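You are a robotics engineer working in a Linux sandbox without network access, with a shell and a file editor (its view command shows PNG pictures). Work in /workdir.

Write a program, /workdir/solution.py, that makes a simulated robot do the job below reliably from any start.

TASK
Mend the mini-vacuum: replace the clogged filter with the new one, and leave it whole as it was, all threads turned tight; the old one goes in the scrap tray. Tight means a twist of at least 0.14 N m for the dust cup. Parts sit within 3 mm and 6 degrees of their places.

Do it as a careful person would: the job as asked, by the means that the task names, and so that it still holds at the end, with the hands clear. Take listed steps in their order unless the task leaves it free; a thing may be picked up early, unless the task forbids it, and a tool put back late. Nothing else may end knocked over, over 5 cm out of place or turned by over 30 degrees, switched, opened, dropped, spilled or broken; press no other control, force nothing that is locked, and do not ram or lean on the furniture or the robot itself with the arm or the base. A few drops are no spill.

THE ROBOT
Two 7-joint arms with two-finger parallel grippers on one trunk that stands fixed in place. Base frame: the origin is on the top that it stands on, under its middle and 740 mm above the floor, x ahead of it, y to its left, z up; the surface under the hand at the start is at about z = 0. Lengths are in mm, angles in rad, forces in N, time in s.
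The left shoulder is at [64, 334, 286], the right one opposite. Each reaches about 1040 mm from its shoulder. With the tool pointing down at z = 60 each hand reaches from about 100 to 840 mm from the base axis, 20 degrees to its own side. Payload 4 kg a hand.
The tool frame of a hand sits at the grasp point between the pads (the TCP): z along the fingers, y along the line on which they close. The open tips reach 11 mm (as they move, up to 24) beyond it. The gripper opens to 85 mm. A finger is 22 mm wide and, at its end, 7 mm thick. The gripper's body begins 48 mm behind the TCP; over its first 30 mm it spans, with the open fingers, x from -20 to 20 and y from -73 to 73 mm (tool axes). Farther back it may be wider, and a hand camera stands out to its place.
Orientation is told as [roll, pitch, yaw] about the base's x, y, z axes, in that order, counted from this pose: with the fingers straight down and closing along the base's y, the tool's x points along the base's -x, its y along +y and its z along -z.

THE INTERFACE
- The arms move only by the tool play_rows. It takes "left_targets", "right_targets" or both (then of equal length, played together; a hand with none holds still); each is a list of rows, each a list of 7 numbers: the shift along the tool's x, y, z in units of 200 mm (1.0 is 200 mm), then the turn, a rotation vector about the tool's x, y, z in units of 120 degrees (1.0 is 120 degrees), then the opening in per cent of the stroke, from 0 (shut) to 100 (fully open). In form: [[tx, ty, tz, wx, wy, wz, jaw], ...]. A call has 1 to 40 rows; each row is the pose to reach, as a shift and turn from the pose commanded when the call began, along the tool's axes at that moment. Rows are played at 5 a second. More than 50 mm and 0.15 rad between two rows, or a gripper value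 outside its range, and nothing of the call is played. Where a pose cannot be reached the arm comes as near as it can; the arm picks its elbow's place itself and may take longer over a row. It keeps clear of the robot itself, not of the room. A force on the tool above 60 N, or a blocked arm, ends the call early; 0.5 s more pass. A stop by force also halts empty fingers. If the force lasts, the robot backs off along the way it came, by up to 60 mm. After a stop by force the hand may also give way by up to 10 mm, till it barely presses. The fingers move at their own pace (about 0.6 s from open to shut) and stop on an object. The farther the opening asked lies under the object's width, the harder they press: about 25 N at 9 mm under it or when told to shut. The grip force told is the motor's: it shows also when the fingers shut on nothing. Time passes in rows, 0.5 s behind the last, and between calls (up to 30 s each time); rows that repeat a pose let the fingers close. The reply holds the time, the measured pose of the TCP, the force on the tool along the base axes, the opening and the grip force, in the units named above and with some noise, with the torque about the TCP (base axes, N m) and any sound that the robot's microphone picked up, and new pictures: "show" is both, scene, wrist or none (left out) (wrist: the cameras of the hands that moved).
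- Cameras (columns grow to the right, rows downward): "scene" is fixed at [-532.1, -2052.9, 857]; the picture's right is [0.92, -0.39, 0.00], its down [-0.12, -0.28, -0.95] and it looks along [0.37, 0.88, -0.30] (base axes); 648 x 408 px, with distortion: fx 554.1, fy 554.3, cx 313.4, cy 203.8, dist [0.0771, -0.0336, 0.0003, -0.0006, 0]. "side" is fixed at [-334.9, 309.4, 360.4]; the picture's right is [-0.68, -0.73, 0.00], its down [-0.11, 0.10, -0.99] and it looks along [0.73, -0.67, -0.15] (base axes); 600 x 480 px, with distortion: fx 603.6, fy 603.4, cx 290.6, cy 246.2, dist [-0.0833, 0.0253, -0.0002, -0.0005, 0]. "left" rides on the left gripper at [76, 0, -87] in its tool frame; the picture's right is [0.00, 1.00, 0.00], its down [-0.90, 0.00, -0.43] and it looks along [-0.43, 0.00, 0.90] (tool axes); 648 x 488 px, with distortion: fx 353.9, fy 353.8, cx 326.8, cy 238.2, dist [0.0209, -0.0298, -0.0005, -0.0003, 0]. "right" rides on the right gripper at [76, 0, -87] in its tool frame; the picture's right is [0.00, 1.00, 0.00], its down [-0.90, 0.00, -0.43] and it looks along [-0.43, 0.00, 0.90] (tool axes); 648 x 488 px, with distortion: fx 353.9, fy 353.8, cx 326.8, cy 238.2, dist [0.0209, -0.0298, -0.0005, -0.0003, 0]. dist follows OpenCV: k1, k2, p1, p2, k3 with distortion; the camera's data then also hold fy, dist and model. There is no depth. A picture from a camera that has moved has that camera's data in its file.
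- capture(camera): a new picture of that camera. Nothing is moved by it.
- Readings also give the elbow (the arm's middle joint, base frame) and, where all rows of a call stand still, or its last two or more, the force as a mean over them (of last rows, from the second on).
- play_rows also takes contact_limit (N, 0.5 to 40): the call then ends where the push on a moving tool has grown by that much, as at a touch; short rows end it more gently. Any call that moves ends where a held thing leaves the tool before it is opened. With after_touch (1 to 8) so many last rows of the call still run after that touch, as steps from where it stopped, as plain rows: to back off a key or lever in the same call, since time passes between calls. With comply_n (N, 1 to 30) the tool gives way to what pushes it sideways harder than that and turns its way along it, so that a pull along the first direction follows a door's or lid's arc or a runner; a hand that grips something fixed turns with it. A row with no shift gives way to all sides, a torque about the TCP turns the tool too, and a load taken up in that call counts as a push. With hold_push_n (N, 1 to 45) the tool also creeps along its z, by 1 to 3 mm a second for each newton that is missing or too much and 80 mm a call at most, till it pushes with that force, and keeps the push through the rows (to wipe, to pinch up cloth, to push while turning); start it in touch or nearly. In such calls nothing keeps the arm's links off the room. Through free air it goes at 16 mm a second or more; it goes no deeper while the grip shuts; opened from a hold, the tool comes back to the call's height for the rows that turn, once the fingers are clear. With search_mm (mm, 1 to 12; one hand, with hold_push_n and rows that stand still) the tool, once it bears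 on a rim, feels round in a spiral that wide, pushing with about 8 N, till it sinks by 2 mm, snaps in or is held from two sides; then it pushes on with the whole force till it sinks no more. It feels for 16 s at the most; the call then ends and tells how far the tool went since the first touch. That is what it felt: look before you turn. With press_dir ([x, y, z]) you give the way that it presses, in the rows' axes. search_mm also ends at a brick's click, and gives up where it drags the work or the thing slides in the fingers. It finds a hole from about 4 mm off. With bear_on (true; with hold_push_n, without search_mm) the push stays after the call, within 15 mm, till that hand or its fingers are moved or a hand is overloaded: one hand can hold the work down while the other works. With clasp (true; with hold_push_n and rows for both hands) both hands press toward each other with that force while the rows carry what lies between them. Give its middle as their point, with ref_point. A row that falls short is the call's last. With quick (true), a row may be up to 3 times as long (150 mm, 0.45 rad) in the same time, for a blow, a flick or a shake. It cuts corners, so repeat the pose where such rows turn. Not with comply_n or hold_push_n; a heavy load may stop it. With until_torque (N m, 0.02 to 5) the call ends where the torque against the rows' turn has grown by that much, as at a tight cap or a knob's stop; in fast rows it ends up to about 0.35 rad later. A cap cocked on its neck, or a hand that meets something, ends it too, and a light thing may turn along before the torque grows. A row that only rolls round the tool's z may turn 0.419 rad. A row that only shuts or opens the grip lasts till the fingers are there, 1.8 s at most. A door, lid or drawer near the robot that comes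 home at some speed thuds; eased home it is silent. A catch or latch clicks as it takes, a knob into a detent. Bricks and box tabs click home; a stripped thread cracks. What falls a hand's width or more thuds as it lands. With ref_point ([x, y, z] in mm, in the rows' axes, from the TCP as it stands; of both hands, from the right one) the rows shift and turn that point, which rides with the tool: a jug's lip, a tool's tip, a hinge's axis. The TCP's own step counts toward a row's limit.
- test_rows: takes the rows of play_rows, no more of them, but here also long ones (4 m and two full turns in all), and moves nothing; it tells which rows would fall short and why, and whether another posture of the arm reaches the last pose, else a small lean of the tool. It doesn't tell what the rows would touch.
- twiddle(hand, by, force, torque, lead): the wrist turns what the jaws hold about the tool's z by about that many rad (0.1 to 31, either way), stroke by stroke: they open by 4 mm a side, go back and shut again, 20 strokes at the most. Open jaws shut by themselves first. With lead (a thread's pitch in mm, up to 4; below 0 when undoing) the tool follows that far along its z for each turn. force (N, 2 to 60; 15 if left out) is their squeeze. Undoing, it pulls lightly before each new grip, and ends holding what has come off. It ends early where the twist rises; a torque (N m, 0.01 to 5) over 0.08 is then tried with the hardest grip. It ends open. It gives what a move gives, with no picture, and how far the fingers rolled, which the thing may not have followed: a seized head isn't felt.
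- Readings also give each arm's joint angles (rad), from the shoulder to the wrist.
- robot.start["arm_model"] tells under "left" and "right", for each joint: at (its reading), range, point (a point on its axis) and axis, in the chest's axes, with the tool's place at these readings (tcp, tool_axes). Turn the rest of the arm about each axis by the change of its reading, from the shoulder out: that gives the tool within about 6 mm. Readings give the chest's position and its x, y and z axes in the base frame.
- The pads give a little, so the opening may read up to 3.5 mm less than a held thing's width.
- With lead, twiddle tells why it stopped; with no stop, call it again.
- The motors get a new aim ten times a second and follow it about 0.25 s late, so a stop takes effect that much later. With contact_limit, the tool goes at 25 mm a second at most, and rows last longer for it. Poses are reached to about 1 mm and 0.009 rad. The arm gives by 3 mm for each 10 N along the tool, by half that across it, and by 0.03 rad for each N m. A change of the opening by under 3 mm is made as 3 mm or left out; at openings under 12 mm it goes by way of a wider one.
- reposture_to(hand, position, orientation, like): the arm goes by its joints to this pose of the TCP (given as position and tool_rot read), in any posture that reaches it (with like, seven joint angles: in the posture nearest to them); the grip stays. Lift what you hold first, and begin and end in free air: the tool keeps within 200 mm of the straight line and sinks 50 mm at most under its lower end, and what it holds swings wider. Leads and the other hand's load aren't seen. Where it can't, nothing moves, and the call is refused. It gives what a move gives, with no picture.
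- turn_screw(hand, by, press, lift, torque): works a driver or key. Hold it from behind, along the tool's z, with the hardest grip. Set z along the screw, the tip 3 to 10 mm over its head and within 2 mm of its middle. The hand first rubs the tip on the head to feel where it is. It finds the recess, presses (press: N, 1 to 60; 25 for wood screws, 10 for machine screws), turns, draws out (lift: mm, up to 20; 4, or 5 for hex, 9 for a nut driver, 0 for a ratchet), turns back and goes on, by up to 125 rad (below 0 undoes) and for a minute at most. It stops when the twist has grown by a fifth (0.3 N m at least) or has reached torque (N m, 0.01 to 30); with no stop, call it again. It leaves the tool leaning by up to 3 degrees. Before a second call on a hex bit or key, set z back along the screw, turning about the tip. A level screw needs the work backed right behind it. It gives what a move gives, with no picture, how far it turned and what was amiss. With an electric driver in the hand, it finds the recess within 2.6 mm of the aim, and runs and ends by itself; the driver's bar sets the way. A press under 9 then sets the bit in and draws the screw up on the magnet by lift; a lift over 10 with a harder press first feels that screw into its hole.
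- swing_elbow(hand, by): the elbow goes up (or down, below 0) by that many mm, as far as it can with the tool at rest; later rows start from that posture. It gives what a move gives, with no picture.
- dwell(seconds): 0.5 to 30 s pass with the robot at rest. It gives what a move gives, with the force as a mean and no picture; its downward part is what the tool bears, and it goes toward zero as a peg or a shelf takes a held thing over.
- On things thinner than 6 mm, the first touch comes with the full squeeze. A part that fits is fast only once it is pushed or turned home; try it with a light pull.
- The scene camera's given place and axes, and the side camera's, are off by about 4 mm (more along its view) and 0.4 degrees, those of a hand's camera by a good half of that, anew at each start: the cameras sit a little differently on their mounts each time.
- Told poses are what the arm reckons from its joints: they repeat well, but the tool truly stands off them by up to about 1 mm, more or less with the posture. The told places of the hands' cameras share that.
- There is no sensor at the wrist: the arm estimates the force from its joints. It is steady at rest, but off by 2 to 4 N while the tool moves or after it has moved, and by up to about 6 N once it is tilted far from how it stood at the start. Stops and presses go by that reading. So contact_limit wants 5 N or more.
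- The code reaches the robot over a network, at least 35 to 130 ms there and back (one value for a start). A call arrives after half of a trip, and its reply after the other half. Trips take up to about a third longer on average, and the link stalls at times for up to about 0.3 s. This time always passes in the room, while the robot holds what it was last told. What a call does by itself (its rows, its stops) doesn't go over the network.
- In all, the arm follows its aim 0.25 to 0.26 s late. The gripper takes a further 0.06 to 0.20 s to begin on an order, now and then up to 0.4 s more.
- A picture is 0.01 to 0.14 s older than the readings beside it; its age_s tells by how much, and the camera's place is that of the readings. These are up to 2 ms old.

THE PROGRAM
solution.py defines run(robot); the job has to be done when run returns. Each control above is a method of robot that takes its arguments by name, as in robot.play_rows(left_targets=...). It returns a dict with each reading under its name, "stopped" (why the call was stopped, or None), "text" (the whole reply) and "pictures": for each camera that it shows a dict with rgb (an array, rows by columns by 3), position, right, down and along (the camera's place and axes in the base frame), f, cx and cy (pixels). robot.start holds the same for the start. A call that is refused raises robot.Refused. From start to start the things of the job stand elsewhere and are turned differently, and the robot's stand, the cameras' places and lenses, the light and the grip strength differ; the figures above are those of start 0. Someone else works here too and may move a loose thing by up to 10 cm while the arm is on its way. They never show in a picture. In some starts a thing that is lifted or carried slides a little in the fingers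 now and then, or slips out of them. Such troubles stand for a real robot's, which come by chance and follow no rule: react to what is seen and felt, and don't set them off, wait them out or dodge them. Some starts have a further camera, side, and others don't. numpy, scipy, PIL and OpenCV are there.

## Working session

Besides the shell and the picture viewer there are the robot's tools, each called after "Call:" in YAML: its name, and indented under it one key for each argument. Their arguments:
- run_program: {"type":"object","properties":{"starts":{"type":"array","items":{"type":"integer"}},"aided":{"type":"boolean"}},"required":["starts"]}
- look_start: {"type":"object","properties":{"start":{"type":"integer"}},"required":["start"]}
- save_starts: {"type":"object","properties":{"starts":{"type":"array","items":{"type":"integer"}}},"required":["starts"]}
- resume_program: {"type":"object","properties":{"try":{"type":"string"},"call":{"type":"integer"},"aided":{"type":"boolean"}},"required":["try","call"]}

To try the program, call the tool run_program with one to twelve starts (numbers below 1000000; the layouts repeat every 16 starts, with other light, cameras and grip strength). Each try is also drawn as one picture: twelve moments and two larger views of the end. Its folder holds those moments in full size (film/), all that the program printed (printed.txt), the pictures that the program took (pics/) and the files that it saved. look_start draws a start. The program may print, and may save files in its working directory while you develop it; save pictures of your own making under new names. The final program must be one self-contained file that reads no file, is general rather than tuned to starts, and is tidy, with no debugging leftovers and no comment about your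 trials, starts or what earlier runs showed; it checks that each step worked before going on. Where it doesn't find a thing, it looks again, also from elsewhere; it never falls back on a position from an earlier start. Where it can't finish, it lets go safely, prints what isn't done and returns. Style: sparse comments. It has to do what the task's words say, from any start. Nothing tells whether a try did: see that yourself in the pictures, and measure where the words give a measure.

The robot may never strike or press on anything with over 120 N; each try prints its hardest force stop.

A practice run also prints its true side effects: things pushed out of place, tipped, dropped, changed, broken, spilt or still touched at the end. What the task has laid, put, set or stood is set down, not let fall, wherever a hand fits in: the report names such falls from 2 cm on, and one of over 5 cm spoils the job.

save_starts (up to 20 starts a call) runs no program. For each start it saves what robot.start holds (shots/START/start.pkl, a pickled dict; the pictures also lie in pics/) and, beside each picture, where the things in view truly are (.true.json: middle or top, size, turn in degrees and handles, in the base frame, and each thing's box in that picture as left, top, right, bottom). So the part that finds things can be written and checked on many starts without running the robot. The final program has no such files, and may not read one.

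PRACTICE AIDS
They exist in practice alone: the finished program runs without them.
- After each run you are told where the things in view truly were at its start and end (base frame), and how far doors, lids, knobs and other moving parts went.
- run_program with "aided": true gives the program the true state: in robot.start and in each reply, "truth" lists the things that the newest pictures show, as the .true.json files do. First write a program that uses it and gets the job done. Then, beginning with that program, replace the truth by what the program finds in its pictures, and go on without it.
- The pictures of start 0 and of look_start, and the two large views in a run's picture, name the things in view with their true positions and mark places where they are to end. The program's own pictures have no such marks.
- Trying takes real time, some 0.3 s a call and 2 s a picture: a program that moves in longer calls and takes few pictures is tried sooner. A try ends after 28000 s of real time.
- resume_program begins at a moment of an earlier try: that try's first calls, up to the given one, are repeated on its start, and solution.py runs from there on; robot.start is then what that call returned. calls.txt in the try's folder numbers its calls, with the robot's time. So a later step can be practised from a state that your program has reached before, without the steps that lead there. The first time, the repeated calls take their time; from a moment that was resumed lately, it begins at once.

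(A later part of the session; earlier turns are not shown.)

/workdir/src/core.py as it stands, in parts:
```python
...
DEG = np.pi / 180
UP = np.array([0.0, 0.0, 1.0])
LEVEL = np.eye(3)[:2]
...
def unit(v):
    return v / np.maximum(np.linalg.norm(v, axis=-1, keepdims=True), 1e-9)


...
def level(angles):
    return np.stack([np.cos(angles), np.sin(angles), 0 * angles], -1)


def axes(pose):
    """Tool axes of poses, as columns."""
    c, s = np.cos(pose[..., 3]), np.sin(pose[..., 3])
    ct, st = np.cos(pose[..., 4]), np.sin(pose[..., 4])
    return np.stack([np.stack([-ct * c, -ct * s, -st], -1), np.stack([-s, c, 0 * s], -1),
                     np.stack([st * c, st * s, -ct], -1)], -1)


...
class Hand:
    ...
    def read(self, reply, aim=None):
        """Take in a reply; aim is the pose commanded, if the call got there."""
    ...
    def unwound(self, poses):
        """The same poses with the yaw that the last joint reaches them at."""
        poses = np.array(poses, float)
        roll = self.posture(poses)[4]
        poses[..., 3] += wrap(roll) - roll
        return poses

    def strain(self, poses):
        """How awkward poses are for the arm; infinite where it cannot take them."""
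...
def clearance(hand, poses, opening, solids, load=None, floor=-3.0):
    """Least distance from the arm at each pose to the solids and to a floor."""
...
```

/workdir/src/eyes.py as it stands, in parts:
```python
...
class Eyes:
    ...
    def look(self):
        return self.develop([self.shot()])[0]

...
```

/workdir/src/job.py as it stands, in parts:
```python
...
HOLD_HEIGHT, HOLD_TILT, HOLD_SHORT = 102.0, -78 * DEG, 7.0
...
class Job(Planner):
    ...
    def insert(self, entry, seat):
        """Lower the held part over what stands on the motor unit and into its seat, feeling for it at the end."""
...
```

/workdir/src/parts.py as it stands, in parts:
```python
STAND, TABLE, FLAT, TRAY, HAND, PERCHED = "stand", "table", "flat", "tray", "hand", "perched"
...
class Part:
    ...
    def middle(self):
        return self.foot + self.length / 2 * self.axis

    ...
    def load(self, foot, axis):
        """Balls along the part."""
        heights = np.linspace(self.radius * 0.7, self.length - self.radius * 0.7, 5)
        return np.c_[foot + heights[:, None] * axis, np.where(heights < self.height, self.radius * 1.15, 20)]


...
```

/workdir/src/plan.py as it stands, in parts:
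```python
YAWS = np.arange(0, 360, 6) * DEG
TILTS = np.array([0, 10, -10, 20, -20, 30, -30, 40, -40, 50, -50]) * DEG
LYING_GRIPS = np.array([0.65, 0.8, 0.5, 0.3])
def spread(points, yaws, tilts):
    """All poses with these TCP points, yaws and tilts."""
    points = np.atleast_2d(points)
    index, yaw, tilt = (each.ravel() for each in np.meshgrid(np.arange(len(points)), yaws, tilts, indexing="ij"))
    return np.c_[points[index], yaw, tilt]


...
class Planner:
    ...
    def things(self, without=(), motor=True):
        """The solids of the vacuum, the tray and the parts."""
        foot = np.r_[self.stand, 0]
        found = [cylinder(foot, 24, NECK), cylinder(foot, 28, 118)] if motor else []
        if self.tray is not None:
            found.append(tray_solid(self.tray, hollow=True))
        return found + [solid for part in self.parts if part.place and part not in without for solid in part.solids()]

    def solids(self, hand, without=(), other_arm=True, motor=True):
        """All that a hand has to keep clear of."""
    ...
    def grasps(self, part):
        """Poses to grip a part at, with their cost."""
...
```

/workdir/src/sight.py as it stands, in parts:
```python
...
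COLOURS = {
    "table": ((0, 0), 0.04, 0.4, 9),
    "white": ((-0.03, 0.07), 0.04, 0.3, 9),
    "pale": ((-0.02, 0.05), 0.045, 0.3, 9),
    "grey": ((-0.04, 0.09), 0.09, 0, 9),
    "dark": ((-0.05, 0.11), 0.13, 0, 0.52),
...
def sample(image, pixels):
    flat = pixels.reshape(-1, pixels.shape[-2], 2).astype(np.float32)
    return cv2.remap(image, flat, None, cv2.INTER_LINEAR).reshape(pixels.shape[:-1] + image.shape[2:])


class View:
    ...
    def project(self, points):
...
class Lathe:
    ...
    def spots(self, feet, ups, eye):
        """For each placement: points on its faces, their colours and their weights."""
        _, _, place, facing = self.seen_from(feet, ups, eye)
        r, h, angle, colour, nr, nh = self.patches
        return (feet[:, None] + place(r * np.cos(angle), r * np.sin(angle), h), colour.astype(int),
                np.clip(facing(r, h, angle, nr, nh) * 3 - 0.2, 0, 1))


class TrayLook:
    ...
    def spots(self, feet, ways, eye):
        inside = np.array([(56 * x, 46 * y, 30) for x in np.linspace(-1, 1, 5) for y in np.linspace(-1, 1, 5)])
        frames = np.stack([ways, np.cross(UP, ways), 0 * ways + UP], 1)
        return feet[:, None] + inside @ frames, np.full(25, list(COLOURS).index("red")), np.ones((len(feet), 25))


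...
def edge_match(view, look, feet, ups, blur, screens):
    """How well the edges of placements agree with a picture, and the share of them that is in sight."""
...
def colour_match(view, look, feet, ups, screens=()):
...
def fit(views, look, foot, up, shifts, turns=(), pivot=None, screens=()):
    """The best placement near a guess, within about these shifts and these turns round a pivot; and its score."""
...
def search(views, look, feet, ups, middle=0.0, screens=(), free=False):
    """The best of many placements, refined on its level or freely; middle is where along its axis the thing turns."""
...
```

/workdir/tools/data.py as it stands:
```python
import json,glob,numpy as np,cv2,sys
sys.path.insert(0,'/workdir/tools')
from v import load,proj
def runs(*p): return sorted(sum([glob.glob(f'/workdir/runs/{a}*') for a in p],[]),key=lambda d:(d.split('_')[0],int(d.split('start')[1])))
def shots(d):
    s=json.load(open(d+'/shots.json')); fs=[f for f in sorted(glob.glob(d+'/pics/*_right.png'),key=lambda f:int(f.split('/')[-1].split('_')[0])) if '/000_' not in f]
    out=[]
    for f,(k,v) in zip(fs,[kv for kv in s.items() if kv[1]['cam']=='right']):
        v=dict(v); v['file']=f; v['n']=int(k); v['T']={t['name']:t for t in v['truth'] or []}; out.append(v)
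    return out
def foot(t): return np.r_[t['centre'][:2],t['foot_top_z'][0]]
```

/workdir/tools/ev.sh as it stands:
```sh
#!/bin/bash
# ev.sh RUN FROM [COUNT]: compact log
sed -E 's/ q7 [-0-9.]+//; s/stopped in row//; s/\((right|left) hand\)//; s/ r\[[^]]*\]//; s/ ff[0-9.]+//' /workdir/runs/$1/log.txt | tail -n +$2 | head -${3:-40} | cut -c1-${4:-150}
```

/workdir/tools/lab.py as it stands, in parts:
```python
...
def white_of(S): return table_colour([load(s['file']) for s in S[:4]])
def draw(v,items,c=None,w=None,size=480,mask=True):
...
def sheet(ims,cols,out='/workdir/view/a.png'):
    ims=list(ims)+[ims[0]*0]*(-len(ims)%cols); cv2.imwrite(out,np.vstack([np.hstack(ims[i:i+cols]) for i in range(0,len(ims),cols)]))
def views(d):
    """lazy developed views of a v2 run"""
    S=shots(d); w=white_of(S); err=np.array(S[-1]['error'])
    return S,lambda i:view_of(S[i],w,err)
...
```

```bash
cd /workdir; cat tools/fake.py | head -120; grep -lE "slipped out" runs/0{26,33,34,35,36,37,38}*/log.txt | head -20; for f in $(grep -lE "slipped out" runs/0{26,33,38}*/log.txt); do grep -nE "slipped out" $f | head -3; done
```

```text
"""kinematic stand-in for logic tests: python3 tools/fake.py [layouts...] ; DROP=n env: n random drops/seed"""
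import sys,pickle,json,glob,numpy as np,time,traceback,os,types
from scipy.spatial.transform import Rotation as Rot
R0=np.diag([-1.,1,-1]); UP=np.array([0,0,1.])
def src(*names): return ''.join(open(f'/workdir/src/{n}.py').read() for n in names)
m=types.ModuleType('sol'); sys.modules['sol']=m; G=m.__dict__
exec(compile(src('core','sight','parts','eyes','plan','job'),'sol','exec'),G)
def layout(i):
    T={}
    for f in glob.glob(f'/workdir/shots/{i}/pics/*.true.json'):
        for t in json.load(open(f))['things']: T[t['name']]=t
    return T['vacuum motor unit']['centre'][:2],T['new filter']['centre'][:2],T['scrap']['top'][:2]+[T['scrap']['yaw']]
DIM={'dust cup':(28,131),'mesh shroud':(21.5,60),'foam sleeve':(17.5,44),'clogged filter':(13,60),'new filter':(13,60)}
class Fake:
    class Refused(Exception): pass
    def __init__(s,i,V,F,T,drop=None,rng=None):
        s.start=pickle.load(open(f'/workdir/shots/{i}/start.pkl','rb')); s.T=np.r_[T[:2],np.radians(T[2])]; s.V=V; s.drop=drop; s.rng=rng
        s.p={h:np.array(s.start[h+'_position']) for h in('left','right')}; s.R={h:np.eye(3)@R0 for h in s.p}; s.o={h:85. for h in s.p}
        s.things={n:[np.r_[V,110. if 'filter' in n else 118.],UP] for n in DIM}; s.things['new filter'][0]=np.r_[F,0.]
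        s.held=None; s.log=[]; s.n=0; s.takes=0; s.thread=3*np.pi; s.t=0
    def reply(s,text='',stopped=None):
        r={'stopped':stopped,'text':text,'t':0}
        for h in s.p: r.update({h+'_position':list(s.p[h]),h+'_tool_rot':list(Rot.from_matrix(s.R[h]@R0).as_euler('xyz')),h+'_opening':s.o[h]})
        return r
    def test_rows(s,**k): return {'text':''}
    def fall(s):
        n=s.held; r,L=DIM[n]; rng=s.rng; s.held=None; s.o['right']=0
        sol=G['bench'](s.V)+G['trunk']()+[G['cylinder'](np.array([60,-330.,0]),50,300),G['tray_solid'](s.T,True)]+[G['cylinder'](f,DIM[k][0],DIM[k][1],a) for k,(f,a) in s.things.items() if k!=n]
        while 1:
            c=np.r_[s.p['right'][:2]+rng.normal(size=2)*60,0]; u=rng.random(); z=4*(G['tray_solid'](s.T)(c)<0)
            if u<.15: f,a=c+z*UP,UP
            elif u<.3 and n!='dust cup': f,a=c+(L+z)*UP,-UP
            else: a=G['level'](np.array(rng.uniform(0,7))); f=c+(r+z)*UP-a*L/2
            P=f+np.linspace(0,L,9)[:,None]*a
            if min(x(P).min() for x in sol)>r+MARGIN and c[0]>40: break
        s.things[n]=[f,a]; s.log.append(f"DROP({c[0]-s.V[0]:.0f},{c[1]-s.V[1]:.0f},{'T' if z else ''}{'up' if a[2]>.5 else 'inv' if a[2]<-.5 else int(np.degrees(np.arctan2(a[1],a[0])))})")
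    def play_rows(s,**k):
        s.n+=1
        h='left' if 'left_targets' in k else 'right'; rows=np.array(k[h+'_targets']); p,R=s.p[h],s.R[h]; lp,lR=p,R; stop=None
        assert len(rows)<=40; s.t+=.6+len(rows)*.2
        for r in rows:
            q=p+R@r[:3]*200; Q=R@Rot.from_rotvec(r[3:6]*np.radians(120)).as_matrix()
            assert np.linalg.norm(q-lp)<50 and np.linalg.norm(Rot.from_matrix(lR.T@Q).as_rotvec())<(0.15 if abs(lR[:,2]@Q[:,2]-1)>1e-6 else .419),'row too long'
            if h=='right' and s.held:
                f=q+Q@s.off; a=Q@s.ax; rr,L=DIM[s.held]; c=f+a*L/2; on=np.hypot(*(c[:2]-s.V))<10
                if s.held=='dust cup' and on and f[2]<126: s.thread=np.clip(s.thread+Rot.from_matrix(lR.T@Q).as_rotvec()[2],0,3*np.pi)
                seat={'dust cup':124-s.thread*2/np.pi,'mesh shroud':118,'foam sleeve':118}.get(s.held,110) if on else (4 if G['tray_solid'](s.T)(c*[1,1,0])<0 else 0)
                low=c[2]-L/2*abs(a[2])-rr*np.hypot(*a[:2])
                if low<seat-.5 and k.get('contact_limit'): q[2]+=seat-low; stop='touch'
                s.things[s.held]=[q+Q@s.off,a]
            lp,lR=q,Q
            if stop: break
        s.p[h],s.R[h]=lp,lR; j=rows[-1,6]*.85
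        if h=='left': s.o[h]=max(j,55) if lp[2]<110 else j
        elif s.held:
            if j>s.o[h]+2 and j>40: s.note('p',lp,lR); s.held=None; s.o[h]=j
            elif s.drop and s.takes in s.drop and s.things[s.held][0][2]>70 and np.hypot(*(lp[:2]-s.V))>20: s.drop.remove(s.takes); s.fall(); stop='the held thing left the tool'
        else:
            s.o[h]=j
            for n,(f,a) in s.things.items():
                r,L=DIM[n]; d=lp-f; t=d@a
                if j<2*r and 0<t<L and np.linalg.norm(d-t*a)<16:
                    s.held=n; s.off=lR.T@(f-lp); s.ax=lR.T@a; s.o[h]=2*r; s.takes+=1; s.note('t',lp,lR); assert abs(s.ax[1])<.15,'skew'; break
        return s.reply(stopped=stop)
    def note(s,k,p,R):
        yaw=np.arctan2(-R[0,1],R[1,1]); tilt=np.arctan2(R[0,2]*np.cos(yaw)+R[1,2]*np.sin(yaw),-R[2,2]); V=s.V
        s.log.append(f"{k}:{s.held.split()[0][:3]}"+(f"({p[0]-V[0]:.0f},{p[1]-V[1]:.0f})" if np.hypot(*(p[:2]-V))>10 else '')+f"{np.degrees(yaw):.0f}"+(f"/{np.degrees(tilt):.0f}" if abs(tilt)>.02 else '')+('_' if abs(s.things[s.held][1][2])<.5 else ''))
    def reposture_to(s,hand,position,orientation,like): s.p[hand]=np.array(position); s.R[hand]=Rot.from_euler('xyz',orientation).as_matrix()@R0; return s.reply()
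    def twiddle(s,hand,by,**k):
        rolled=3*np.pi-s.thread; s.thread=3*np.pi; s.things['dust cup'][0][2]=118; s.held=None; s.o[hand]=70
        return {**s.reply(stopped='the twist at the wrist rose to the torque asked for'),'fingers rolled':rolled}
MARGIN=float(os.environ.get('MARGIN',10))
def stub(r):
    E=G['Eyes']; J={}
    def truth(look):
        if look is G['MOTOR_LOOK']: return np.r_[r.V,0],UP
        if isinstance(look,G['TrayLook']): return np.r_[r.T[:2],0],G['level'](r.T[2])
        for p in J['job'].parts:
            if p.look is look: return r.things[p.name]
        return r.things['foam sleeve']
    def fit(views,look,foot,up,shifts,turns=(),pivot=None,screens=()):
        f,a=truth(look)
        if look is J['job'].sleeve.look and a@up<0: f,a=f+44*a,-a
        return (f.copy(),a.copy(),.8) if np.linalg.norm(f-foot)<10 and abs(a@up)>.95 else (foot,up,.2)
    def search(views,look,feet,ups,middle=0,screens=(),free=False):
        f,a=truth(look); ups=np.broadcast_to(ups,feet.shape); c=ups@a
        ok=(np.linalg.norm(feet-f,axis=1)<12)&((abs(c) if isinstance(look,G['TrayLook']) else c)>.98)
        return (f.copy(),a.copy(),.8) if ok.any() else (None,None,0)
    G['fit'],G['search']=fit,search
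    E.shot=lambda s:types.SimpleNamespace(tcp=r.p['right'],tool=r.R['right']); E.develop=lambda s,v:v; E.calibrate=lambda s,v,p:.8; E.still_bare=lambda *a:True
    E.bare=lambda s,f,rad:(f[:,1]<r.V[1]+120-rad)&(f[:,1]>r.V[1]-228+rad)
    return J
def go(i,V,F,T,drop=None,seed=0):
    r=Fake(i%16,np.array(V,float),np.array(F,float),np.array(T,float),drop,np.random.default_rng(seed)); t=time.time(); G['print']=lambda *a:r.log.append('['+' '.join(a)[14:]+']') if 'slipped' not in a[0] else 0; err=''
    J=stub(r); J['job']=G['Job'](r)
    try: J['job'].mend()
    except Exception as e: err='FAIL '+repr(e)+(traceback.format_exc() if not isinstance(e,G['Trouble']) else '')
    return r,err,f'{i} {V} {time.time()-t:.0f}s T{r.t:.0f} '
if __name__=='__main__':
    D=int(os.environ.get('DROP',0))
    for i in map(int,sys.argv[1:] or range(16)):
        if not D: r,err,o=go(i,*layout(i)); print(o,' '.join(r.log),err,flush=True)
        for seed in range(D):
            rng=np.random.default_rng(i*100+seed); r,err,o=go(i,*layout(i),[int(rng.integers(2,10))],i*100+seed)
            k=[j for j,x in enumerate(r.log) if 'DROP' in x]
            if k:
                n=r.log[k[0]-1][2:5]; L=[]
                for x in r.log[k[0]-1:]:
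                    if x[1]==':' and x[2:5]!=n: break
                    L.append(x)
                print(o,' '.join(L[:12]),err,flush=True)
            else: print(o,'nodrop',err,flush=True)
runs/033_start13/log.txt
runs/034_start11/log.txt
runs/034_start2/log.txt
runs/034_start5/log.txt
runs/035_start11/log.txt
runs/035_start5/log.txt
runs/035_start9/log.txt
runs/036_start2/log.txt
runs/037_start0/log.txt
runs/037_start11/log.txt
runs/037_start14/log.txt
runs/037_start18/log.txt
runs/037_start6/log.txt
191:Trying again: the mesh shroud slipped out of the fingers.
```

```bash
cd /workdir; bash tools/ev.sh 033_start13 178 32 190; grep -n "left the tool" runs/025_start118/log.txt | head -3 | cut -c1-250
```

```text
154 PIC#38 approach<grasp 
   locate mesh shroud 0.93 table at[123.4 -167.2 0.0] err[0.4 0.8 0.0] t0
155 t270 R  approach<grasp p[123.2 -167.1 84.2] F[-0.5 -1.1 2.3] o61.6
156 PIC#39 approach<grasp 
   locate mesh shroud 0.91 table at[123.3 -167.3 0.0] err[0.3 0.7 0.0] t0
157 t273 R  approach<grasp p[123.6 -167.3 42.2] F[0.8 -0.8 0.1] o61.6
158 t274 R  grip<grasp p[123.6 -167.2 42.2] F[0.0 -0.5 0.1] o42.8
159 t276 R  comes_free<lift p[123.9 -166.8 57.4] F[0.8 -2.0 -1.4] o42.8
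160 t277 R  rise<lift p[122.8 -167.0 127.0] F[0.8 -1.4 0.0] o42.8
161 PIC#40 watch_held<lift mesh shroud [123, -168, 115] y-47 t0
   held mesh shroud 0.77 0.77 in[13.7 -0.6 40.4] slant20.1 hand at[121.8 -167.5 84.3] err[-1.1 0.4 -0.7] t0
163 t280 R  travel<go_above p[206.6 -195.8 269.8] F[-0.7 -0.8 0.7] o31.6 heard: thud  10 : the held thing left the tool
164 t282 R  travel<go_above p[267.0 -255.2 245.8] F[0.1 -0.9 2.5] o0.0 heard: thud
Trying again: the mesh shroud slipped out of the fingers.
166 t287 R  travel<overview p[233.3 -321.6 379.9] F[1.0 0.2 -0.4] o84.8
167 PIC#41 overview<rounds 
169 t290 R  travel<overview p[343.1 -292.2 379.7] F[0.1 -0.8 0.0] o84.8
170 PIC#42 overview<rounds 
172 t294 R  travel<overview p[313.6 -183.8 380.9] F[1.3 -1.2 0.8] o84.8
173 PIC#43 overview<rounds 
175 t297 R  travel<overview p[205.5 -212.3 379.5] F[1.9 -0.1 0.2] o84.8
176 PIC#44 overview<rounds 
   search 39015 0.84 412.3 -342.5 0.0 | -0.04 1.00 0.00
   search 10911 0.00 False
   search 10911 0.00 False
   search 85512 0.00 False
   search 20000 0.00 False
   find mesh shroud False None at[267.0 -255.2 245.8] err[144.1 -87.3 160.8] t0
178 t303 R  travel<overview p[238.2 -310.6 379.9] F[0.1 1.0 -0.1] o84.8
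179 PIC#45 overview<rounds 
181 t306 R  travel<overview p[346.3 -347.0 380.0] F[-0.4 -1.1 0.2] o84.8
182 PIC#46 overview<rounds 
64:71 t116 R  lower<put p[458.0 -110.2 84.5] r[-0.02 0.00 -1.68] F[0.0 -1.3 4.1] o0.0 ff30.5 q7 1.5 stopped in row 6 (right hand): the held thing left the tool
88:73 t118 R   p[456.7 -109.7 110.0] r[0.00 0.00 -1.68] F[1.4 -0.9 -1.8] o0.0 ff31.8 q7 1.5 stopped in row 2 (right hand): the held thing left the tool
```

```bash
cd /workdir; python3 - <<'E'
import cv2,glob
ims=[]
for s in (220,225,226,227,229,231,222,230,224):
    f=sorted(glob.glob(f'runs/039_start{s}/pics/*_right.png'))
    ims.append(f)
    print(s,len(f))
E
ls runs/039_start220/film | head -20
```

```text
220 130
225 74
226 89
227 93
229 94
231 41
222 68
230 53
224 88
00_0s.png
01_24s.png
02_52s.png
03_97s.png
04_128s.png
05_164s.png
06_204s.png
07_334s.png
08_461s.png
09_620s.png
10_780s.png
11_964s.png
```

```bash
cd /workdir; tail -4 runs/033_start13/log.txt | cut -c1-200; grep -n "find mesh" runs/033_start13/log.txt | cut -c1-150| head; cat runs/033_start13/printed.txt | head -30 | cut -c1-300
```

```text
The mesh shroud is at: unknown.
The foam sleeve is at: stand.
The clogged filter is at: tray.
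The new filter is at: stand.
205:   find mesh shroud False None at[267.0 -255.2 245.8] err[144.1 -87.3 160.8] t0
219:   find mesh shroud False None at[267.0 -255.2 245.8] err[144.1 -87.3 160.8] t0
233:   find mesh shroud False None at[267.0 -255.2 245.8] err[144.1 -87.3 160.8] t0
247:   find mesh shroud False None at[267.0 -255.2 245.8] err[144.1 -87.3 160.8] t0
261:   find mesh shroud False None at[267.0 -255.2 245.8] err[144.1 -87.3 160.8] t0
calls 224 sim 362 real 503 cpu 40  the mesh shroud slipped out of the fingers. | Not finished, because the mesh shroud is not to be seen.
```

View /workdir/runs/033_start13/film.png

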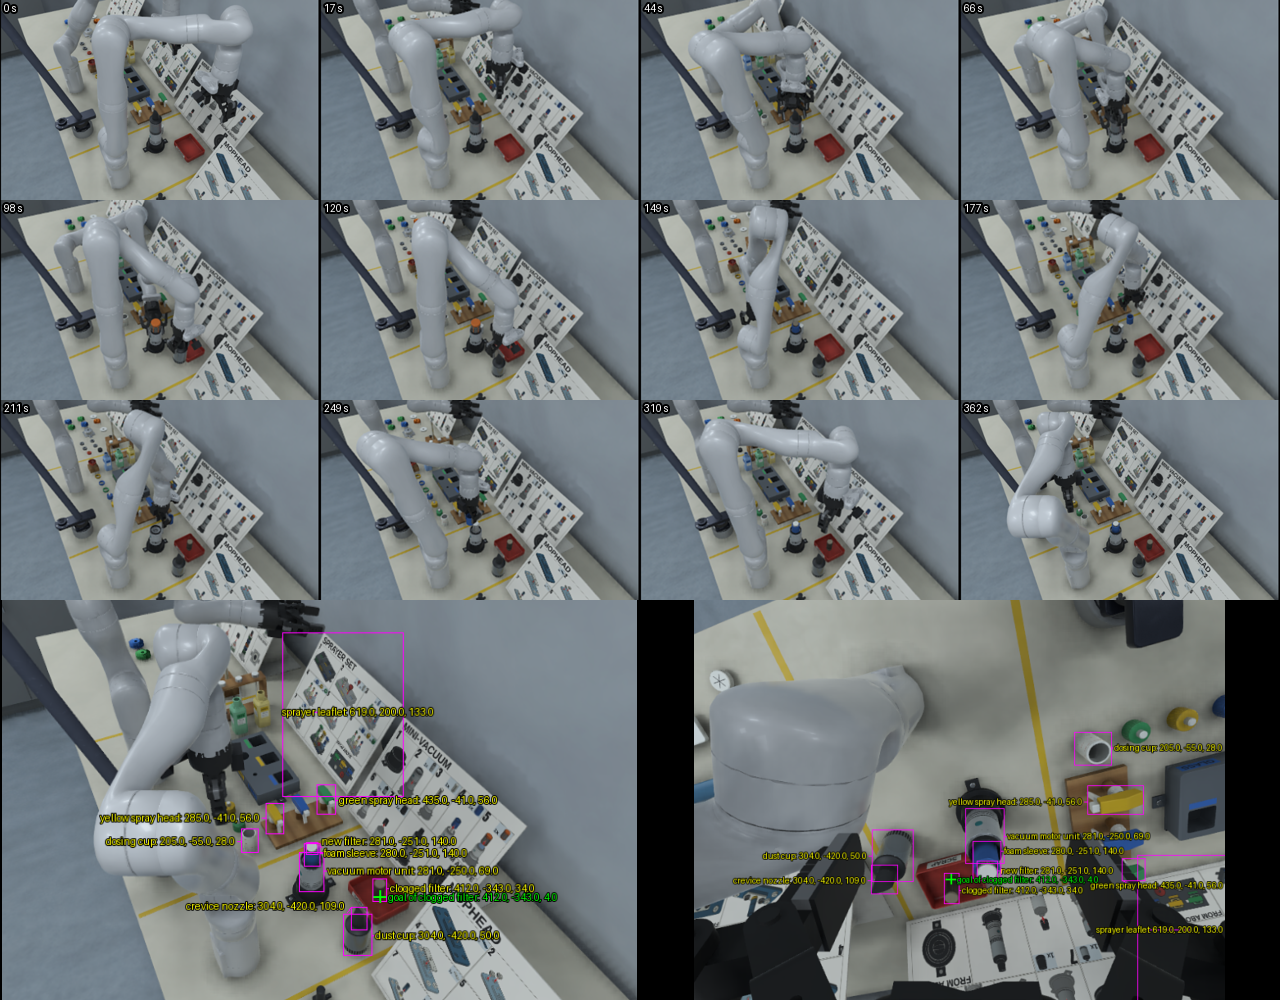

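```bash
cd /workdir
cat > tools/scene.py <<'E'
"""rebuild the planner's state from a dev log up to a line"""
import sys,re,pickle; sys.path.insert(0,'/workdir/tools')
from lab import *
import lab
class Rb:
    class Refused(Exception): pass
    def __init__(s,i): s.start=pickle.load(open(f'/workdir/shots/{i%16}/start.pkl','rb'))
def state(run,line):
    d='/workdir/runs/'+run; J=Job(Rb(int(run.split('start')[1]))); S,V=views(d); L=open(d+'/log.txt').read().split('\n')[:line]; pic=0
    for l in L:
        m=re.match(r'   calib .* (\S+) (\S+) \S+$',l)
        if m: J.stand=np.array([float(m[1]),float(m[2])])
        m=re.search(r'PIC#(\d+)',l)
        if m: pic=int(m[1])
    for p in J.parts[:4]: p.place,p.foot,p.axis=STAND,np.r_[J.stand,p.seat],UP
    for s in S[:pic+1]:
        for t in s['truth'] or []:
            if t['name']=='scrap': J.tray=np.r_[t['top'][:2],t['yaw']*DEG]
    for l in L:
        m=re.match(r'   (?:locate|find|held) (\w+ \w+) .*?(\w+) at\[([^\]]*)\](?: ax\[([^\]]*)\])?',l)
        if m:
            p=[p for p in J.parts if p.name==m[1]][0]; p.place=None if m[2] in('None','hand') else m[2]; p.foot=np.array(m[3].split(),float); p.axis=unit(np.array(m[4].split(),float)) if m[4] else UP
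    J.left.pose=J.left.unwound([530,190,440,160*DEG,HOLD_TILT]); J.eyes.table_views=[V(i) for i in range(4)]; J.eyes.white=white_of(S)
    return J,S,V,pic
def first(run,pat,k=0):
    return [i for i,l in enumerate(open(f'/workdir/runs/{run}/log.txt')) if re.search(pat,l)][k]
E
cat > /tmp/a.py <<'E'
import sys; sys.path.insert(0,'/workdir/tools')
from scene import *
ims=[]
for s in (220,225,226,227,229):
    run=f'039_start{s}'; n=first(run,'cannot get at'); J,S,V,pic=state(run,n)
    name=re.search(r'get at the (\w+ \w+)',open(f'/workdir/runs/{run}/log.txt').read())[1]
    p=[p for p in J.parts if p.name==name][0]
    print(s,name,'stand',J.stand,'tray',J.tray,'mid',p.middle,p.axis,'pic',pic)
    poses,cost=J.grasps(p); st=np.isfinite(J.right.strain(poses))
    sol=J.solids(J.right,[p])
    for gape in (p.gape,2*p.radius+8):
        C=np.array([clearance(J.right,poses,gape,[x],floor=-99) for x in sol]); m=C.min(0); m[~st]=-99; b=np.argsort(-m)[:2]
        print('   gape',gape,'reachable',st.sum(),len(st),[(round(m[i],1),int(C[:,i].argmin()),round(poses[i,4]/DEG)) for i in b])
    best=max(range(pic-3,pic+1),key=lambda i:sample(V(i).clear,V(i).project(p.middle[None,None]))[0,0]-np.linalg.norm(V(i).eye[:2]-p.middle[:2])/1000)
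    ims.append(draw(V(best),[(p.look,p.foot,p.axis)],p.middle,90,400))
sheet(ims,3)
E
python3 /tmp/a.py 2>&1 | head -40
```

```text
220 clogged filter stand [ 330.  -200.1] tray [ 299.   -335.     -1.71] mid [ 293.12 -258.89   13.  ] [-0.99  0.12  0.  ] pic 36
   gape 44 reachable 22 88 [(np.float64(-11.2), 14, 10), (np.float64(-19.5), 14, 10)]
   gape 34 reachable 22 88 [(np.float64(-10.7), 14, 10), (np.float64(-18.9), 14, 10)]
225 foam sleeve stand [ 280.  -200.2] tray [ 249.   -329.     -1.55] mid [  86.59 -119.24   17.5 ] [-0.88  0.47  0.  ] pic 40
   gape 53.0 reachable 23 88 [(np.float64(-10.3), 1, 20), (np.float64(-17.2), 1, 20)]
   gape 43.0 reachable 23 88 [(np.float64(-10.3), 1, 20), (np.float64(-17.2), 1, 20)]
226 dust cup stand [ 230.1 -200.2] tray [ 225.   -371.     -1.55] mid [ 201.18 -262.17   28.  ] [-0.98  0.18  0.  ] pic 55
   gape 74 reachable 15 88 [(np.float64(-18.0), 5, 20), (np.float64(-18.5), 5, 30)]
   gape 64 reachable 15 88 [(np.float64(-14.2), 5, 20), (np.float64(-14.8), 5, 30)]
227 foam sleeve stand [ 230.2 -200. ] tray [ 279.   -344.     -1.03] mid [ 161.49 -234.55   17.5 ] [-0.84 -0.55  0.  ] pic 63
   gape 53.0 reachable 13 88 [(np.float64(-31.9), 13, 20), (np.float64(-38.1), 14, 30)]
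   gape 43.0 reachable 13 88 [(np.float64(-31.9), 13, 20), (np.float64(-38.1), 14, 30)]
229 new filter stand [ 280.3 -199.3] tray [ 377.   -364.     -1.52] mid [ 193.71 -214.2    13.  ] [-0.98 -0.2   0.  ] pic 40
   gape 44 reachable 16 88 [(np.float64(-37.3), 14, 20), (np.float64(-37.4), 13, 20)]
   gape 34 reachable 16 88 [(np.float64(-37.3), 14, 20), (np.float64(-37.4), 13, 20)]
```

View /workdir/view/a.png

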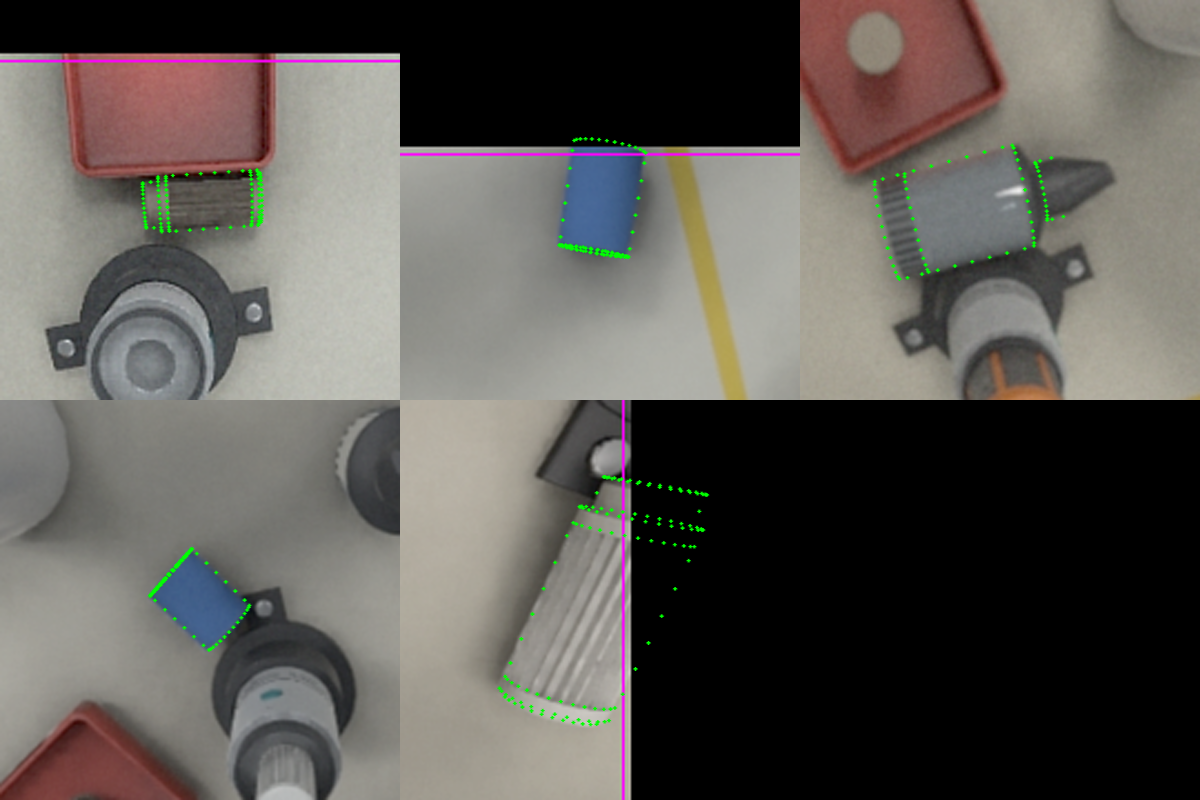

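```bash
cd /workdir; bash tools/ev.sh 039_start224 131 50 170 | grep -v "overview\|search" | head -32; cat > /tmp/a.py <<'E'
import sys; sys.path.insert(0,'/workdir/tools')
from scene import *
ims=[]
for s,name in ((230,'new filter'),(231,'foam sleeve'),(220,'clogged filter')):
    run=f'039_start{s}'; n=first(run,'find '+name+' False'); J,S,V,pic=state(run,n+1)
    p=[p for p in J.parts if p.name==name][0]
    t=[t for k in range(pic-3,pic+1) for t in S[k]['truth'] if t['name']==name]
    print(s,t[-1:],len(t))
    if not t: continue
    c=np.array(t[-1]['centre'],float)
    for i in range(pic-3,pic+1): ims.append(draw(V(i),[],c,70,300))
sheet(ims,4)
E
python3 /tmp/a.py 2>&1 | head -40
```

```text
   find clogged filter True table at[315.4 -267.8 13.0] ax[0.36 0.93 0.00] err[-0.8 0.1 0.0] t90
119 t225 R  travel<go_above p[368.4 -245.5 170.0] F[-0.9 -1.3 -0.9] o74.0
120 PIC#29 approach<grasp 
   locate dust cup 0.72 table at[368.3 -244.9 0.0] err[-0.7 -0.9 0.0] t0
121 t227 R  approach<grasp p[368.4 -244.9 127.2] F[1.1 -2.3 -0.3] o74.0
122 PIC#30 approach<grasp 
   locate dust cup 0.67 table at[368.6 -245.0 0.0] err[-0.4 -1.0 0.0] t0
123 t230 R  approach<grasp p[368.4 -245.1 85.0] F[2.2 -1.2 -0.6] o74.0
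124 t232 R  grip<grasp p[368.4 -244.7 84.8] F[1.9 -1.0 -1.3] o55.6
125 t233 R  comes_free<lift p[368.4 -244.7 99.8] F[-0.2 -2.8 -1.9] o55.6
126 t235 R  rise<lift p[368.7 -244.9 169.9] F[0.8 -1.2 -2.5] o55.6
127 PIC#31 watch_held<lift dust cup [369, -244, 135] y-62 t0; clogged filter [318, -236, 13] y159 t90
   held dust cup 0.69 0.70 0.56 0.60 in[-0.1 -0.1 84.0] slant-0.8 hand at[368.4 -244.4 85.9] ax[0.01 0.00 1.00] err[0.0 -0.2 0.9] t0
129 t238 R  travel<go_above p[279.9 -118.3 169.0] F[0.1 -2.2 -1.6] o55.6
130 PIC#32 watch_held<put dust cup [281, -117, 134] y-68 t1
   held dust cup 0.69 0.69 0.49 0.61 in[0.1 0.1 83.5] slant-0.9 hand at[281.1 -117.3 85.5] err[0.1 -0.5 1.5] t1
131 t242 R  lower<put p[280.3 -119.2 94.4] F[2.1 -3.4 -1.6] o55.6
132 t244 R  lower<put p[280.8 -118.8 84.8] F[2.1 -2.2 -1.3] o55.6  8 : TOUCH
   lower True off 0.4 0.2 1.3
133 t245 R  grip<let_go p[280.8 -118.8 84.7] F[2.1 -2.1 -1.9] o74.8
134 t248 R  rise<let_go p[280.5 -118.8 169.7] F[1.9 -1.6 -1.0] o74.8
135 PIC#33 put<advance dust cup [282, -118, 50] y-68 t0
   locate dust cup 0.73 table at[281.1 -119.0 0.0] err[-0.9 -1.0 0.0] t0
137 t250 R  travel<go_above p[328.8 -231.9 112.0] F[0.2 -1.6 0.4] o43.6
138 PIC#34 approach<grasp 
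   locate clogged filter 0.40 None at[315.4 -267.8 13.0] ax[0.36 0.93 0.00] err[8.2 -3.9 0.0] t90
Trying again: the clogged filter is not where it was.
139 t252 R  grip<recover p[328.8 -231.9 112.0] F[0.3 -1.2 0.1] o43.6
   find clogged filter True table at[306.6 -264.2 13.0] ax[0.36 0.93 0.00] err[-0.6 -0.2 0.0] t90
153 t294 R  travel<go_above p[316.9 -235.3 111.5] F[-0.2 -1.8 0.1] o44.4
154 PIC#39 approach<grasp 
   locate clogged filter 0.38 None at[306.6 -264.2 13.0] ax[0.36 0.93 0.00] err[-0.6 -0.2 0.0] t90
230 [{'name': 'new filter', 'centre': [339.0, -328.0, 17.0], 'size': [26.0, 26.0, 60.0], 'yaw': 99.0, 'tilt': 90, 'foot_top_z': [0.0, 34.0]}] 4
231 [{'name': 'foam sleeve', 'centre': [397.0, -120.0, 34.0], 'size': [36.0, 36.0, 44.0], 'yaw': -41.0, 'tilt': 0, 'foot_top_z': [12.0, 56.0]}] 4
220 [{'name': 'clogged filter', 'centre': [294.0, -261.0, 13.0], 'size': [26.0, 26.0, 60.0], 'yaw': 82.0, 'tilt': 90, 'foot_top_z': [-3.0, 29.0]}] 4
```

View /workdir/view/a.png

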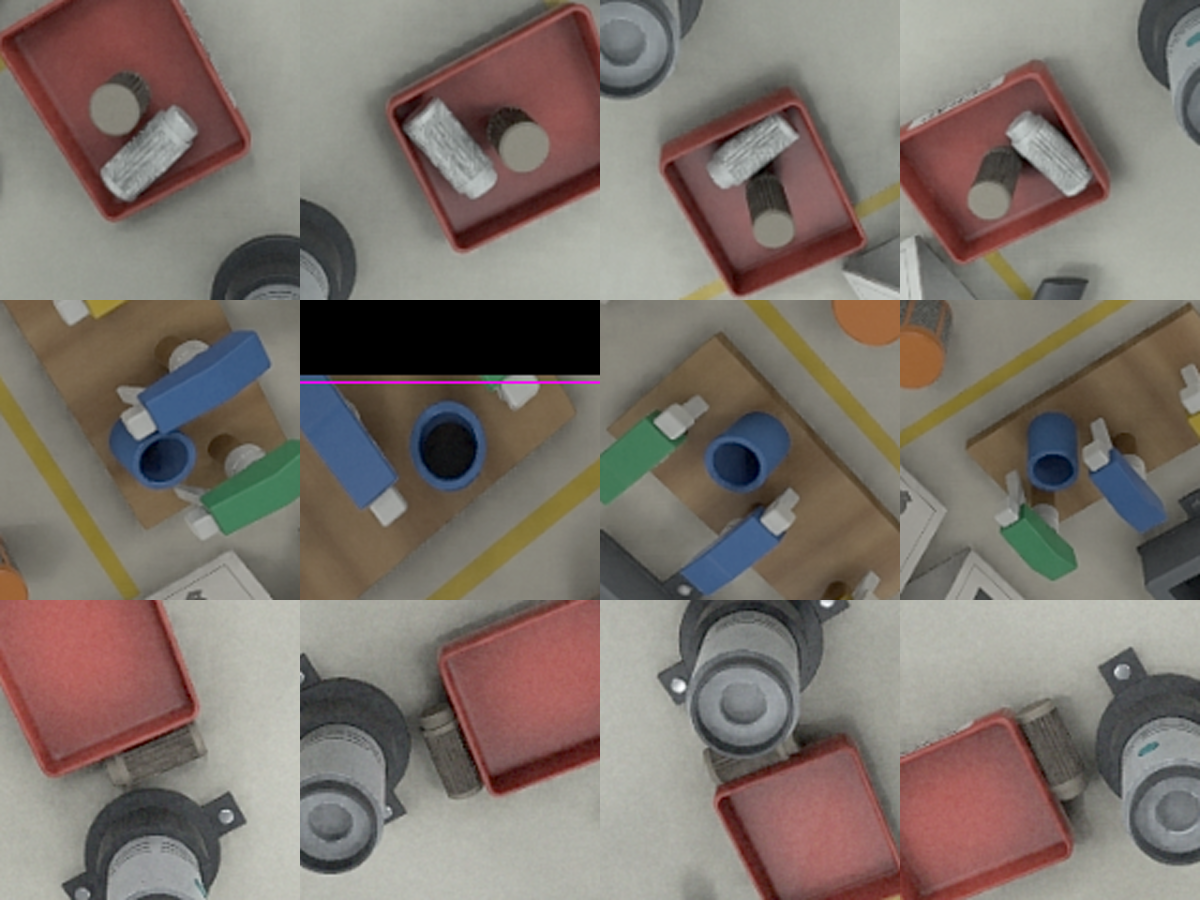

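```bash
cd /workdir; cat > /tmp/a.py <<'E'
import sys; sys.path.insert(0,'/workdir/tools')
from scene import *
def show(J,p,vs,c,heading):
    for h in (heading,heading+np.pi):
        a=level(np.array(h)); f=c-a*p.length/2
        f,a,sc=fit(vs,p.look,f,a,4*LEVEL,[0.15*UP],c,J.things([p]))
        print('  fit',f,a,round(sc,2),[(round(edge_match(v,p.look,f[None],a[None],0,J.things([p]))[0][0],2),round(colour_match(v,p.look,f[None],a[None],J.things([p]))[0],2)) for v in vs])
    for v in vs:
        P,C,W=p.look.spots(f[None],a[None],v.eye); px=v.project(P); k=W[0]>.3
        for c_ in set(C[k]):
            m=k&(C==c_); print('     ',list(COLOURS)[c_],np.median(sample(v.hue,px)[0][m],0),np.percentile(sample(v.brightness,px)[0][m],[10,50,90]))
run='039_start230'; J,S,V,pic=state(run,first(run,'find new filter False')+1)
print(J.tray); show(J,J.new,[V(i) for i in range(pic-3,pic+1)],np.array([339,-328,17.]),(99+90)*DEG)
run='039_start224'; J,S,V,pic=state(run,first(run,'locate clogged filter 0.38')+1)
show(J,J.old,[V(pic)],np.array([318,-236,13.]),(159-90)*DEG)
run='039_start220'; J,S,V,pic=state(run,first(run,'find clogged filter False')+1)
show(J,J.old,[V(i) for i in range(pic-3,pic+1)],np.array([294,-261,13.]),(82+90)*DEG)
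E
python3 /tmp/a.py 2>&1 | sed 's/np.float..//g' | head -50; grep -n "search" runs/039_start230/log.txt | sed -n 8,20p
```

```text
[ 328.   -362.     -1.68]
  fit [ 369.48 -324.08   17.  ] [-0.99 -0.12  0.  ] 0.27 [((0.17), (0.43)), ((0.23), (0.48)), ((0.16), (0.58)), ((0.14), (0.38))]
  fit [ 310.38 -332.68   17.  ] [0.99 0.15 0.  ] 0.32 [((0.3), (0.43)), ((0.28), (0.48)), ((0.21), (0.52)), ((0.25), (0.4))]
      white [0.11 0.07] [0.48 0.61 0.75]
      pale [-0.02  0.07] [0.67 0.84 0.92]
      pale [-0.01  0.07] [0.74 0.88 0.95]
      pale [-0.01  0.07] [0.68 0.87 0.99]
      white [0.11 0.07] [0.53 0.69 0.85]
      pale [-0.01  0.07] [0.74 0.88 1.05]
  fit [ 309.04 -261.73   13.  ] [0.34 0.94 0.  ] 0.38 [((0.31), (0.53))]
  fit [ 331.12 -202.77   13.  ] [-0.36 -0.93  0.  ] 0.55 [((0.45), (0.62))]
      tan [ 0.01 -0.03] [0.31 0.4  0.47]
      brown [ 0.09 -0.05] [0.32 0.36 0.38]
  fit [ 323.73 -263.75   13.  ] [-0.99  0.13  0.  ] 0.41 [((0.13), (0.46)), ((0.29), (0.52)), ((0.3), (0.52)), ((0.26), (0.9))]
  fit [ 264.24 -255.73   13.  ] [ 0.99 -0.12  0.  ] 0.32 [((0.01), (0.53)), ((0.14), (0.57)), ((0.17), (0.52)), ((0.22), (0.91))]
      brown [ 0.09 -0.04] [0.21 0.33 0.35]
      tan [ 0.07 -0.1 ] [0.16 0.19 0.25]
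      brown [ 0.09 -0.04] [0.22 0.29 0.32]
      brown [-0.03  0.09] [0.27 0.33 0.52]
      tan [ 0.06 -0.05] [0.45 0.48 0.53]
      brown [ 0.08 -0.04] [0.27 0.3  0.32]
64:   search 20000 0.31 328.7 -196.9 164.1 | 0.29 -0.12 -0.95
155:   search 39015 0.68 327.9 -361.7 0.0 | 0.09 1.00 0.00
156:   search 11223 0.29 346.7 -330.1 4.0 | 0.00 0.00 1.00
157:   search 11223 0.28 347.6 -329.8 64.0 | 0.00 0.00 -1.00
158:   search 88152 0.35 145.5 -448.1 13.0 | -0.85 -0.53 0.00
159:   search 20000 0.22 333.9 -216.0 114.0 | -0.20 0.80 0.56
169:   search 39015 0.68 329.2 -360.7 0.0 | 0.10 1.00 0.00
170:   search 10119 0.30 82.5 -588.4 0.0 | 0.00 0.00 1.00
171:   search 10119 0.30 74.1 -589.2 60.0 | 0.00 0.00 -1.00
172:   search 80496 0.35 322.2 -329.2 17.0 | 1.00 0.09 0.00
173:   search 20000 0.22 341.9 -190.5 124.1 | -0.34 -0.93 0.12
183:   search 39015 0.67 327.7 -360.8 0.0 | 0.11 0.99 0.00
184:   search 11419 0.27 104.0 -276.5 0.0 | 0.00 0.00 1.00
```

```bash
cd /workdir; cat > /tmp/a.py <<'E'
import sys; sys.path.insert(0,'/workdir/tools')
from scene import *
for s in (220,225,226,227,229):
    run=f'039_start{s}'; n=first(run,'cannot get at'); J,S,V,pic=state(run,n)
    name=re.search(r'get at the (\w+ \w+)',open(f'/workdir/runs/{run}/log.txt').read())[1]
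    p=[p for p in J.parts if p.name==name][0]; sol=J.solids(J.right,[p]); h=np.arctan2(p.axis[1],p.axis[0]); o=[]
    for skew in (0,15,30,45,90):
        yaws=[h+k*np.pi+sg*skew*DEG for k in (0,1) for sg in (-1,1)]
        P=J.right.unwound(spread(p.foot+np.outer(p.height*(LYING_GRIPS if skew<90 else np.array([.5])),p.axis)+p.shallow*UP,yaws,TILTS)); st=np.isfinite(J.right.strain(P))
        gape=2*p.radius/np.cos(skew*DEG)+22*np.tan(skew*DEG)+8 if skew<90 else p.height+10
        m=clearance(J.right,P,min(gape,85),sol,floor=-99); m[~st]=-99; o.append((skew,round(m.max())))
    # shut fingers beside an end
    for end in (0,1):
        tip=(p.foot+p.axis*(end*p.length+(2*end-1)*16))*[1,1,0]+10*UP
        P=spread(tip,YAWS,TILTS); P[:,:3]-=axes(P)[:,:,2]*20; P=J.right.unwound(P); m=clearance(J.right,P,0,sol,floor=-99); m[~np.isfinite(J.right.strain(P))]=-99; o.append(('end',round(m.max())))
    for top in (0.1,0.5,0.9):
        tip=p.foot+p.axis*top*p.height+(p.radius+4)*UP
        P=spread(tip,YAWS,TILTS); P[:,:3]-=axes(P)[:,:,2]*20; P=J.right.unwound(P); m=clearance(J.right,P,0,sol,floor=-99); m[~np.isfinite(J.right.strain(P))]=-99; o.append(('top',round(m.max())))
    print(s,name,o)
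E
python3 /tmp/a.py 2>&1 | head -40
```

```text
220 clogged filter [(0, -11), (15, -2), (30, -10), (45, -11), (90, -6), ('end', -1), ('end', 7), ('top', 1), ('top', 0), ('top', 2)]
225 foam sleeve [(0, -10), (15, 12), (30, 26), (45, 24), (90, 20), ('end', 33), ('end', 25), ('top', 45), ('top', 43), ('top', 43)]
226 dust cup [(0, -14), (15, -11), (30, -5), (45, 1), (90, -51), ('end', 18), ('end', 18), ('top', 23), ('top', 17), ('top', 18)]
227 foam sleeve [(0, -32), (15, -27), (30, -14), (45, -22), (90, -20), ('end', -17), ('end', 0), ('top', -4), ('top', -1), ('top', -3)]
229 new filter [(0, -37), (15, -14), (30, -6), (45, 4), (90, -10), ('end', -11), ('end', 26), ('top', 9), ('top', 13), ('top', 26)]
```

```bash
cd /workdir; for r in 022 023 024 025 026 033 038; do echo "$r: $(ls -d runs/${r}_start* 2>/dev/null | wc -l) runs; thuds: $(grep -l thud runs/${r}_start*/log.txt 2>/dev/null | sed 's/.*start//; s/.log.txt//' | tr '\n' ' ')"; done; grep -h "thud" runs/03[4-7]_start*/log.txt | cut -c1-170 | head -20; grep -n thud runs/039_start*/log.txt | cut -c1-150 | wc -l;  bash tools/ev.sh 039_start227 270 8 190
```

```text
022: 4 runs; thuds: 
023: 1 runs; thuds: 
024: 12 runs; thuds: 
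025: 12 runs; thuds: 
026: 3 runs; thuds: 13 
033: 6 runs; thuds: 13 
038: 12 runs; thuds: 
143 t236 R  travel<go_above p[231.9 -159.7 269.8] r[-0.01 0.01 -2.71] F[1.3 -1.1 1.5] o32.4 ff0.0 q7 -0.3 heard: thud stopped in row 13 (right hand): the held thing left 
219 t373 R  travel<go_above p[366.5 -230.9 227.0] r[0.01 0.01 2.09] F[0.2 0.5 0.0] o0.0 ff20.6 q7 -0.8 heard: thud stopped in row 17 (right hand): the held thing left the
331 t543 R  round_out<slip_over p[231.8 -198.6 209.6] r[0.01 0.02 -2.51] F[-0.8 0.8 2.3] o32.4 ff0.0 q7 -0.1 heard: thud
1
231 t443 R  round_out<slip_over p[229.1 -198.0 214.8] F[0.4 3.0 1.0] o19.5
232 t445 R  round_out<slip_over p[229.3 -197.9 208.5] F[0.4 1.9 2.2] o19.5  7 : TOUCH
233 t446 R  round_out<slip_over p[229.3 -197.9 208.5] F[0.4 1.7 1.5] o32.5 heard: thud
234 t448 R  round_out<slip_over p[229.5 -197.6 206.8] F[0.4 1.6 1.2] o32.5
235 t449 R  grip<round_out p[229.6 -197.6 206.8] F[0.4 1.6 1.1] o0.0
   insert None None off None
Trying again: the foam sleeve slipped out of the fingers.
236 t450 R  grip<recover p[229.5 -197.6 206.7] F[0.3 1.5 1.1] o53.6
```

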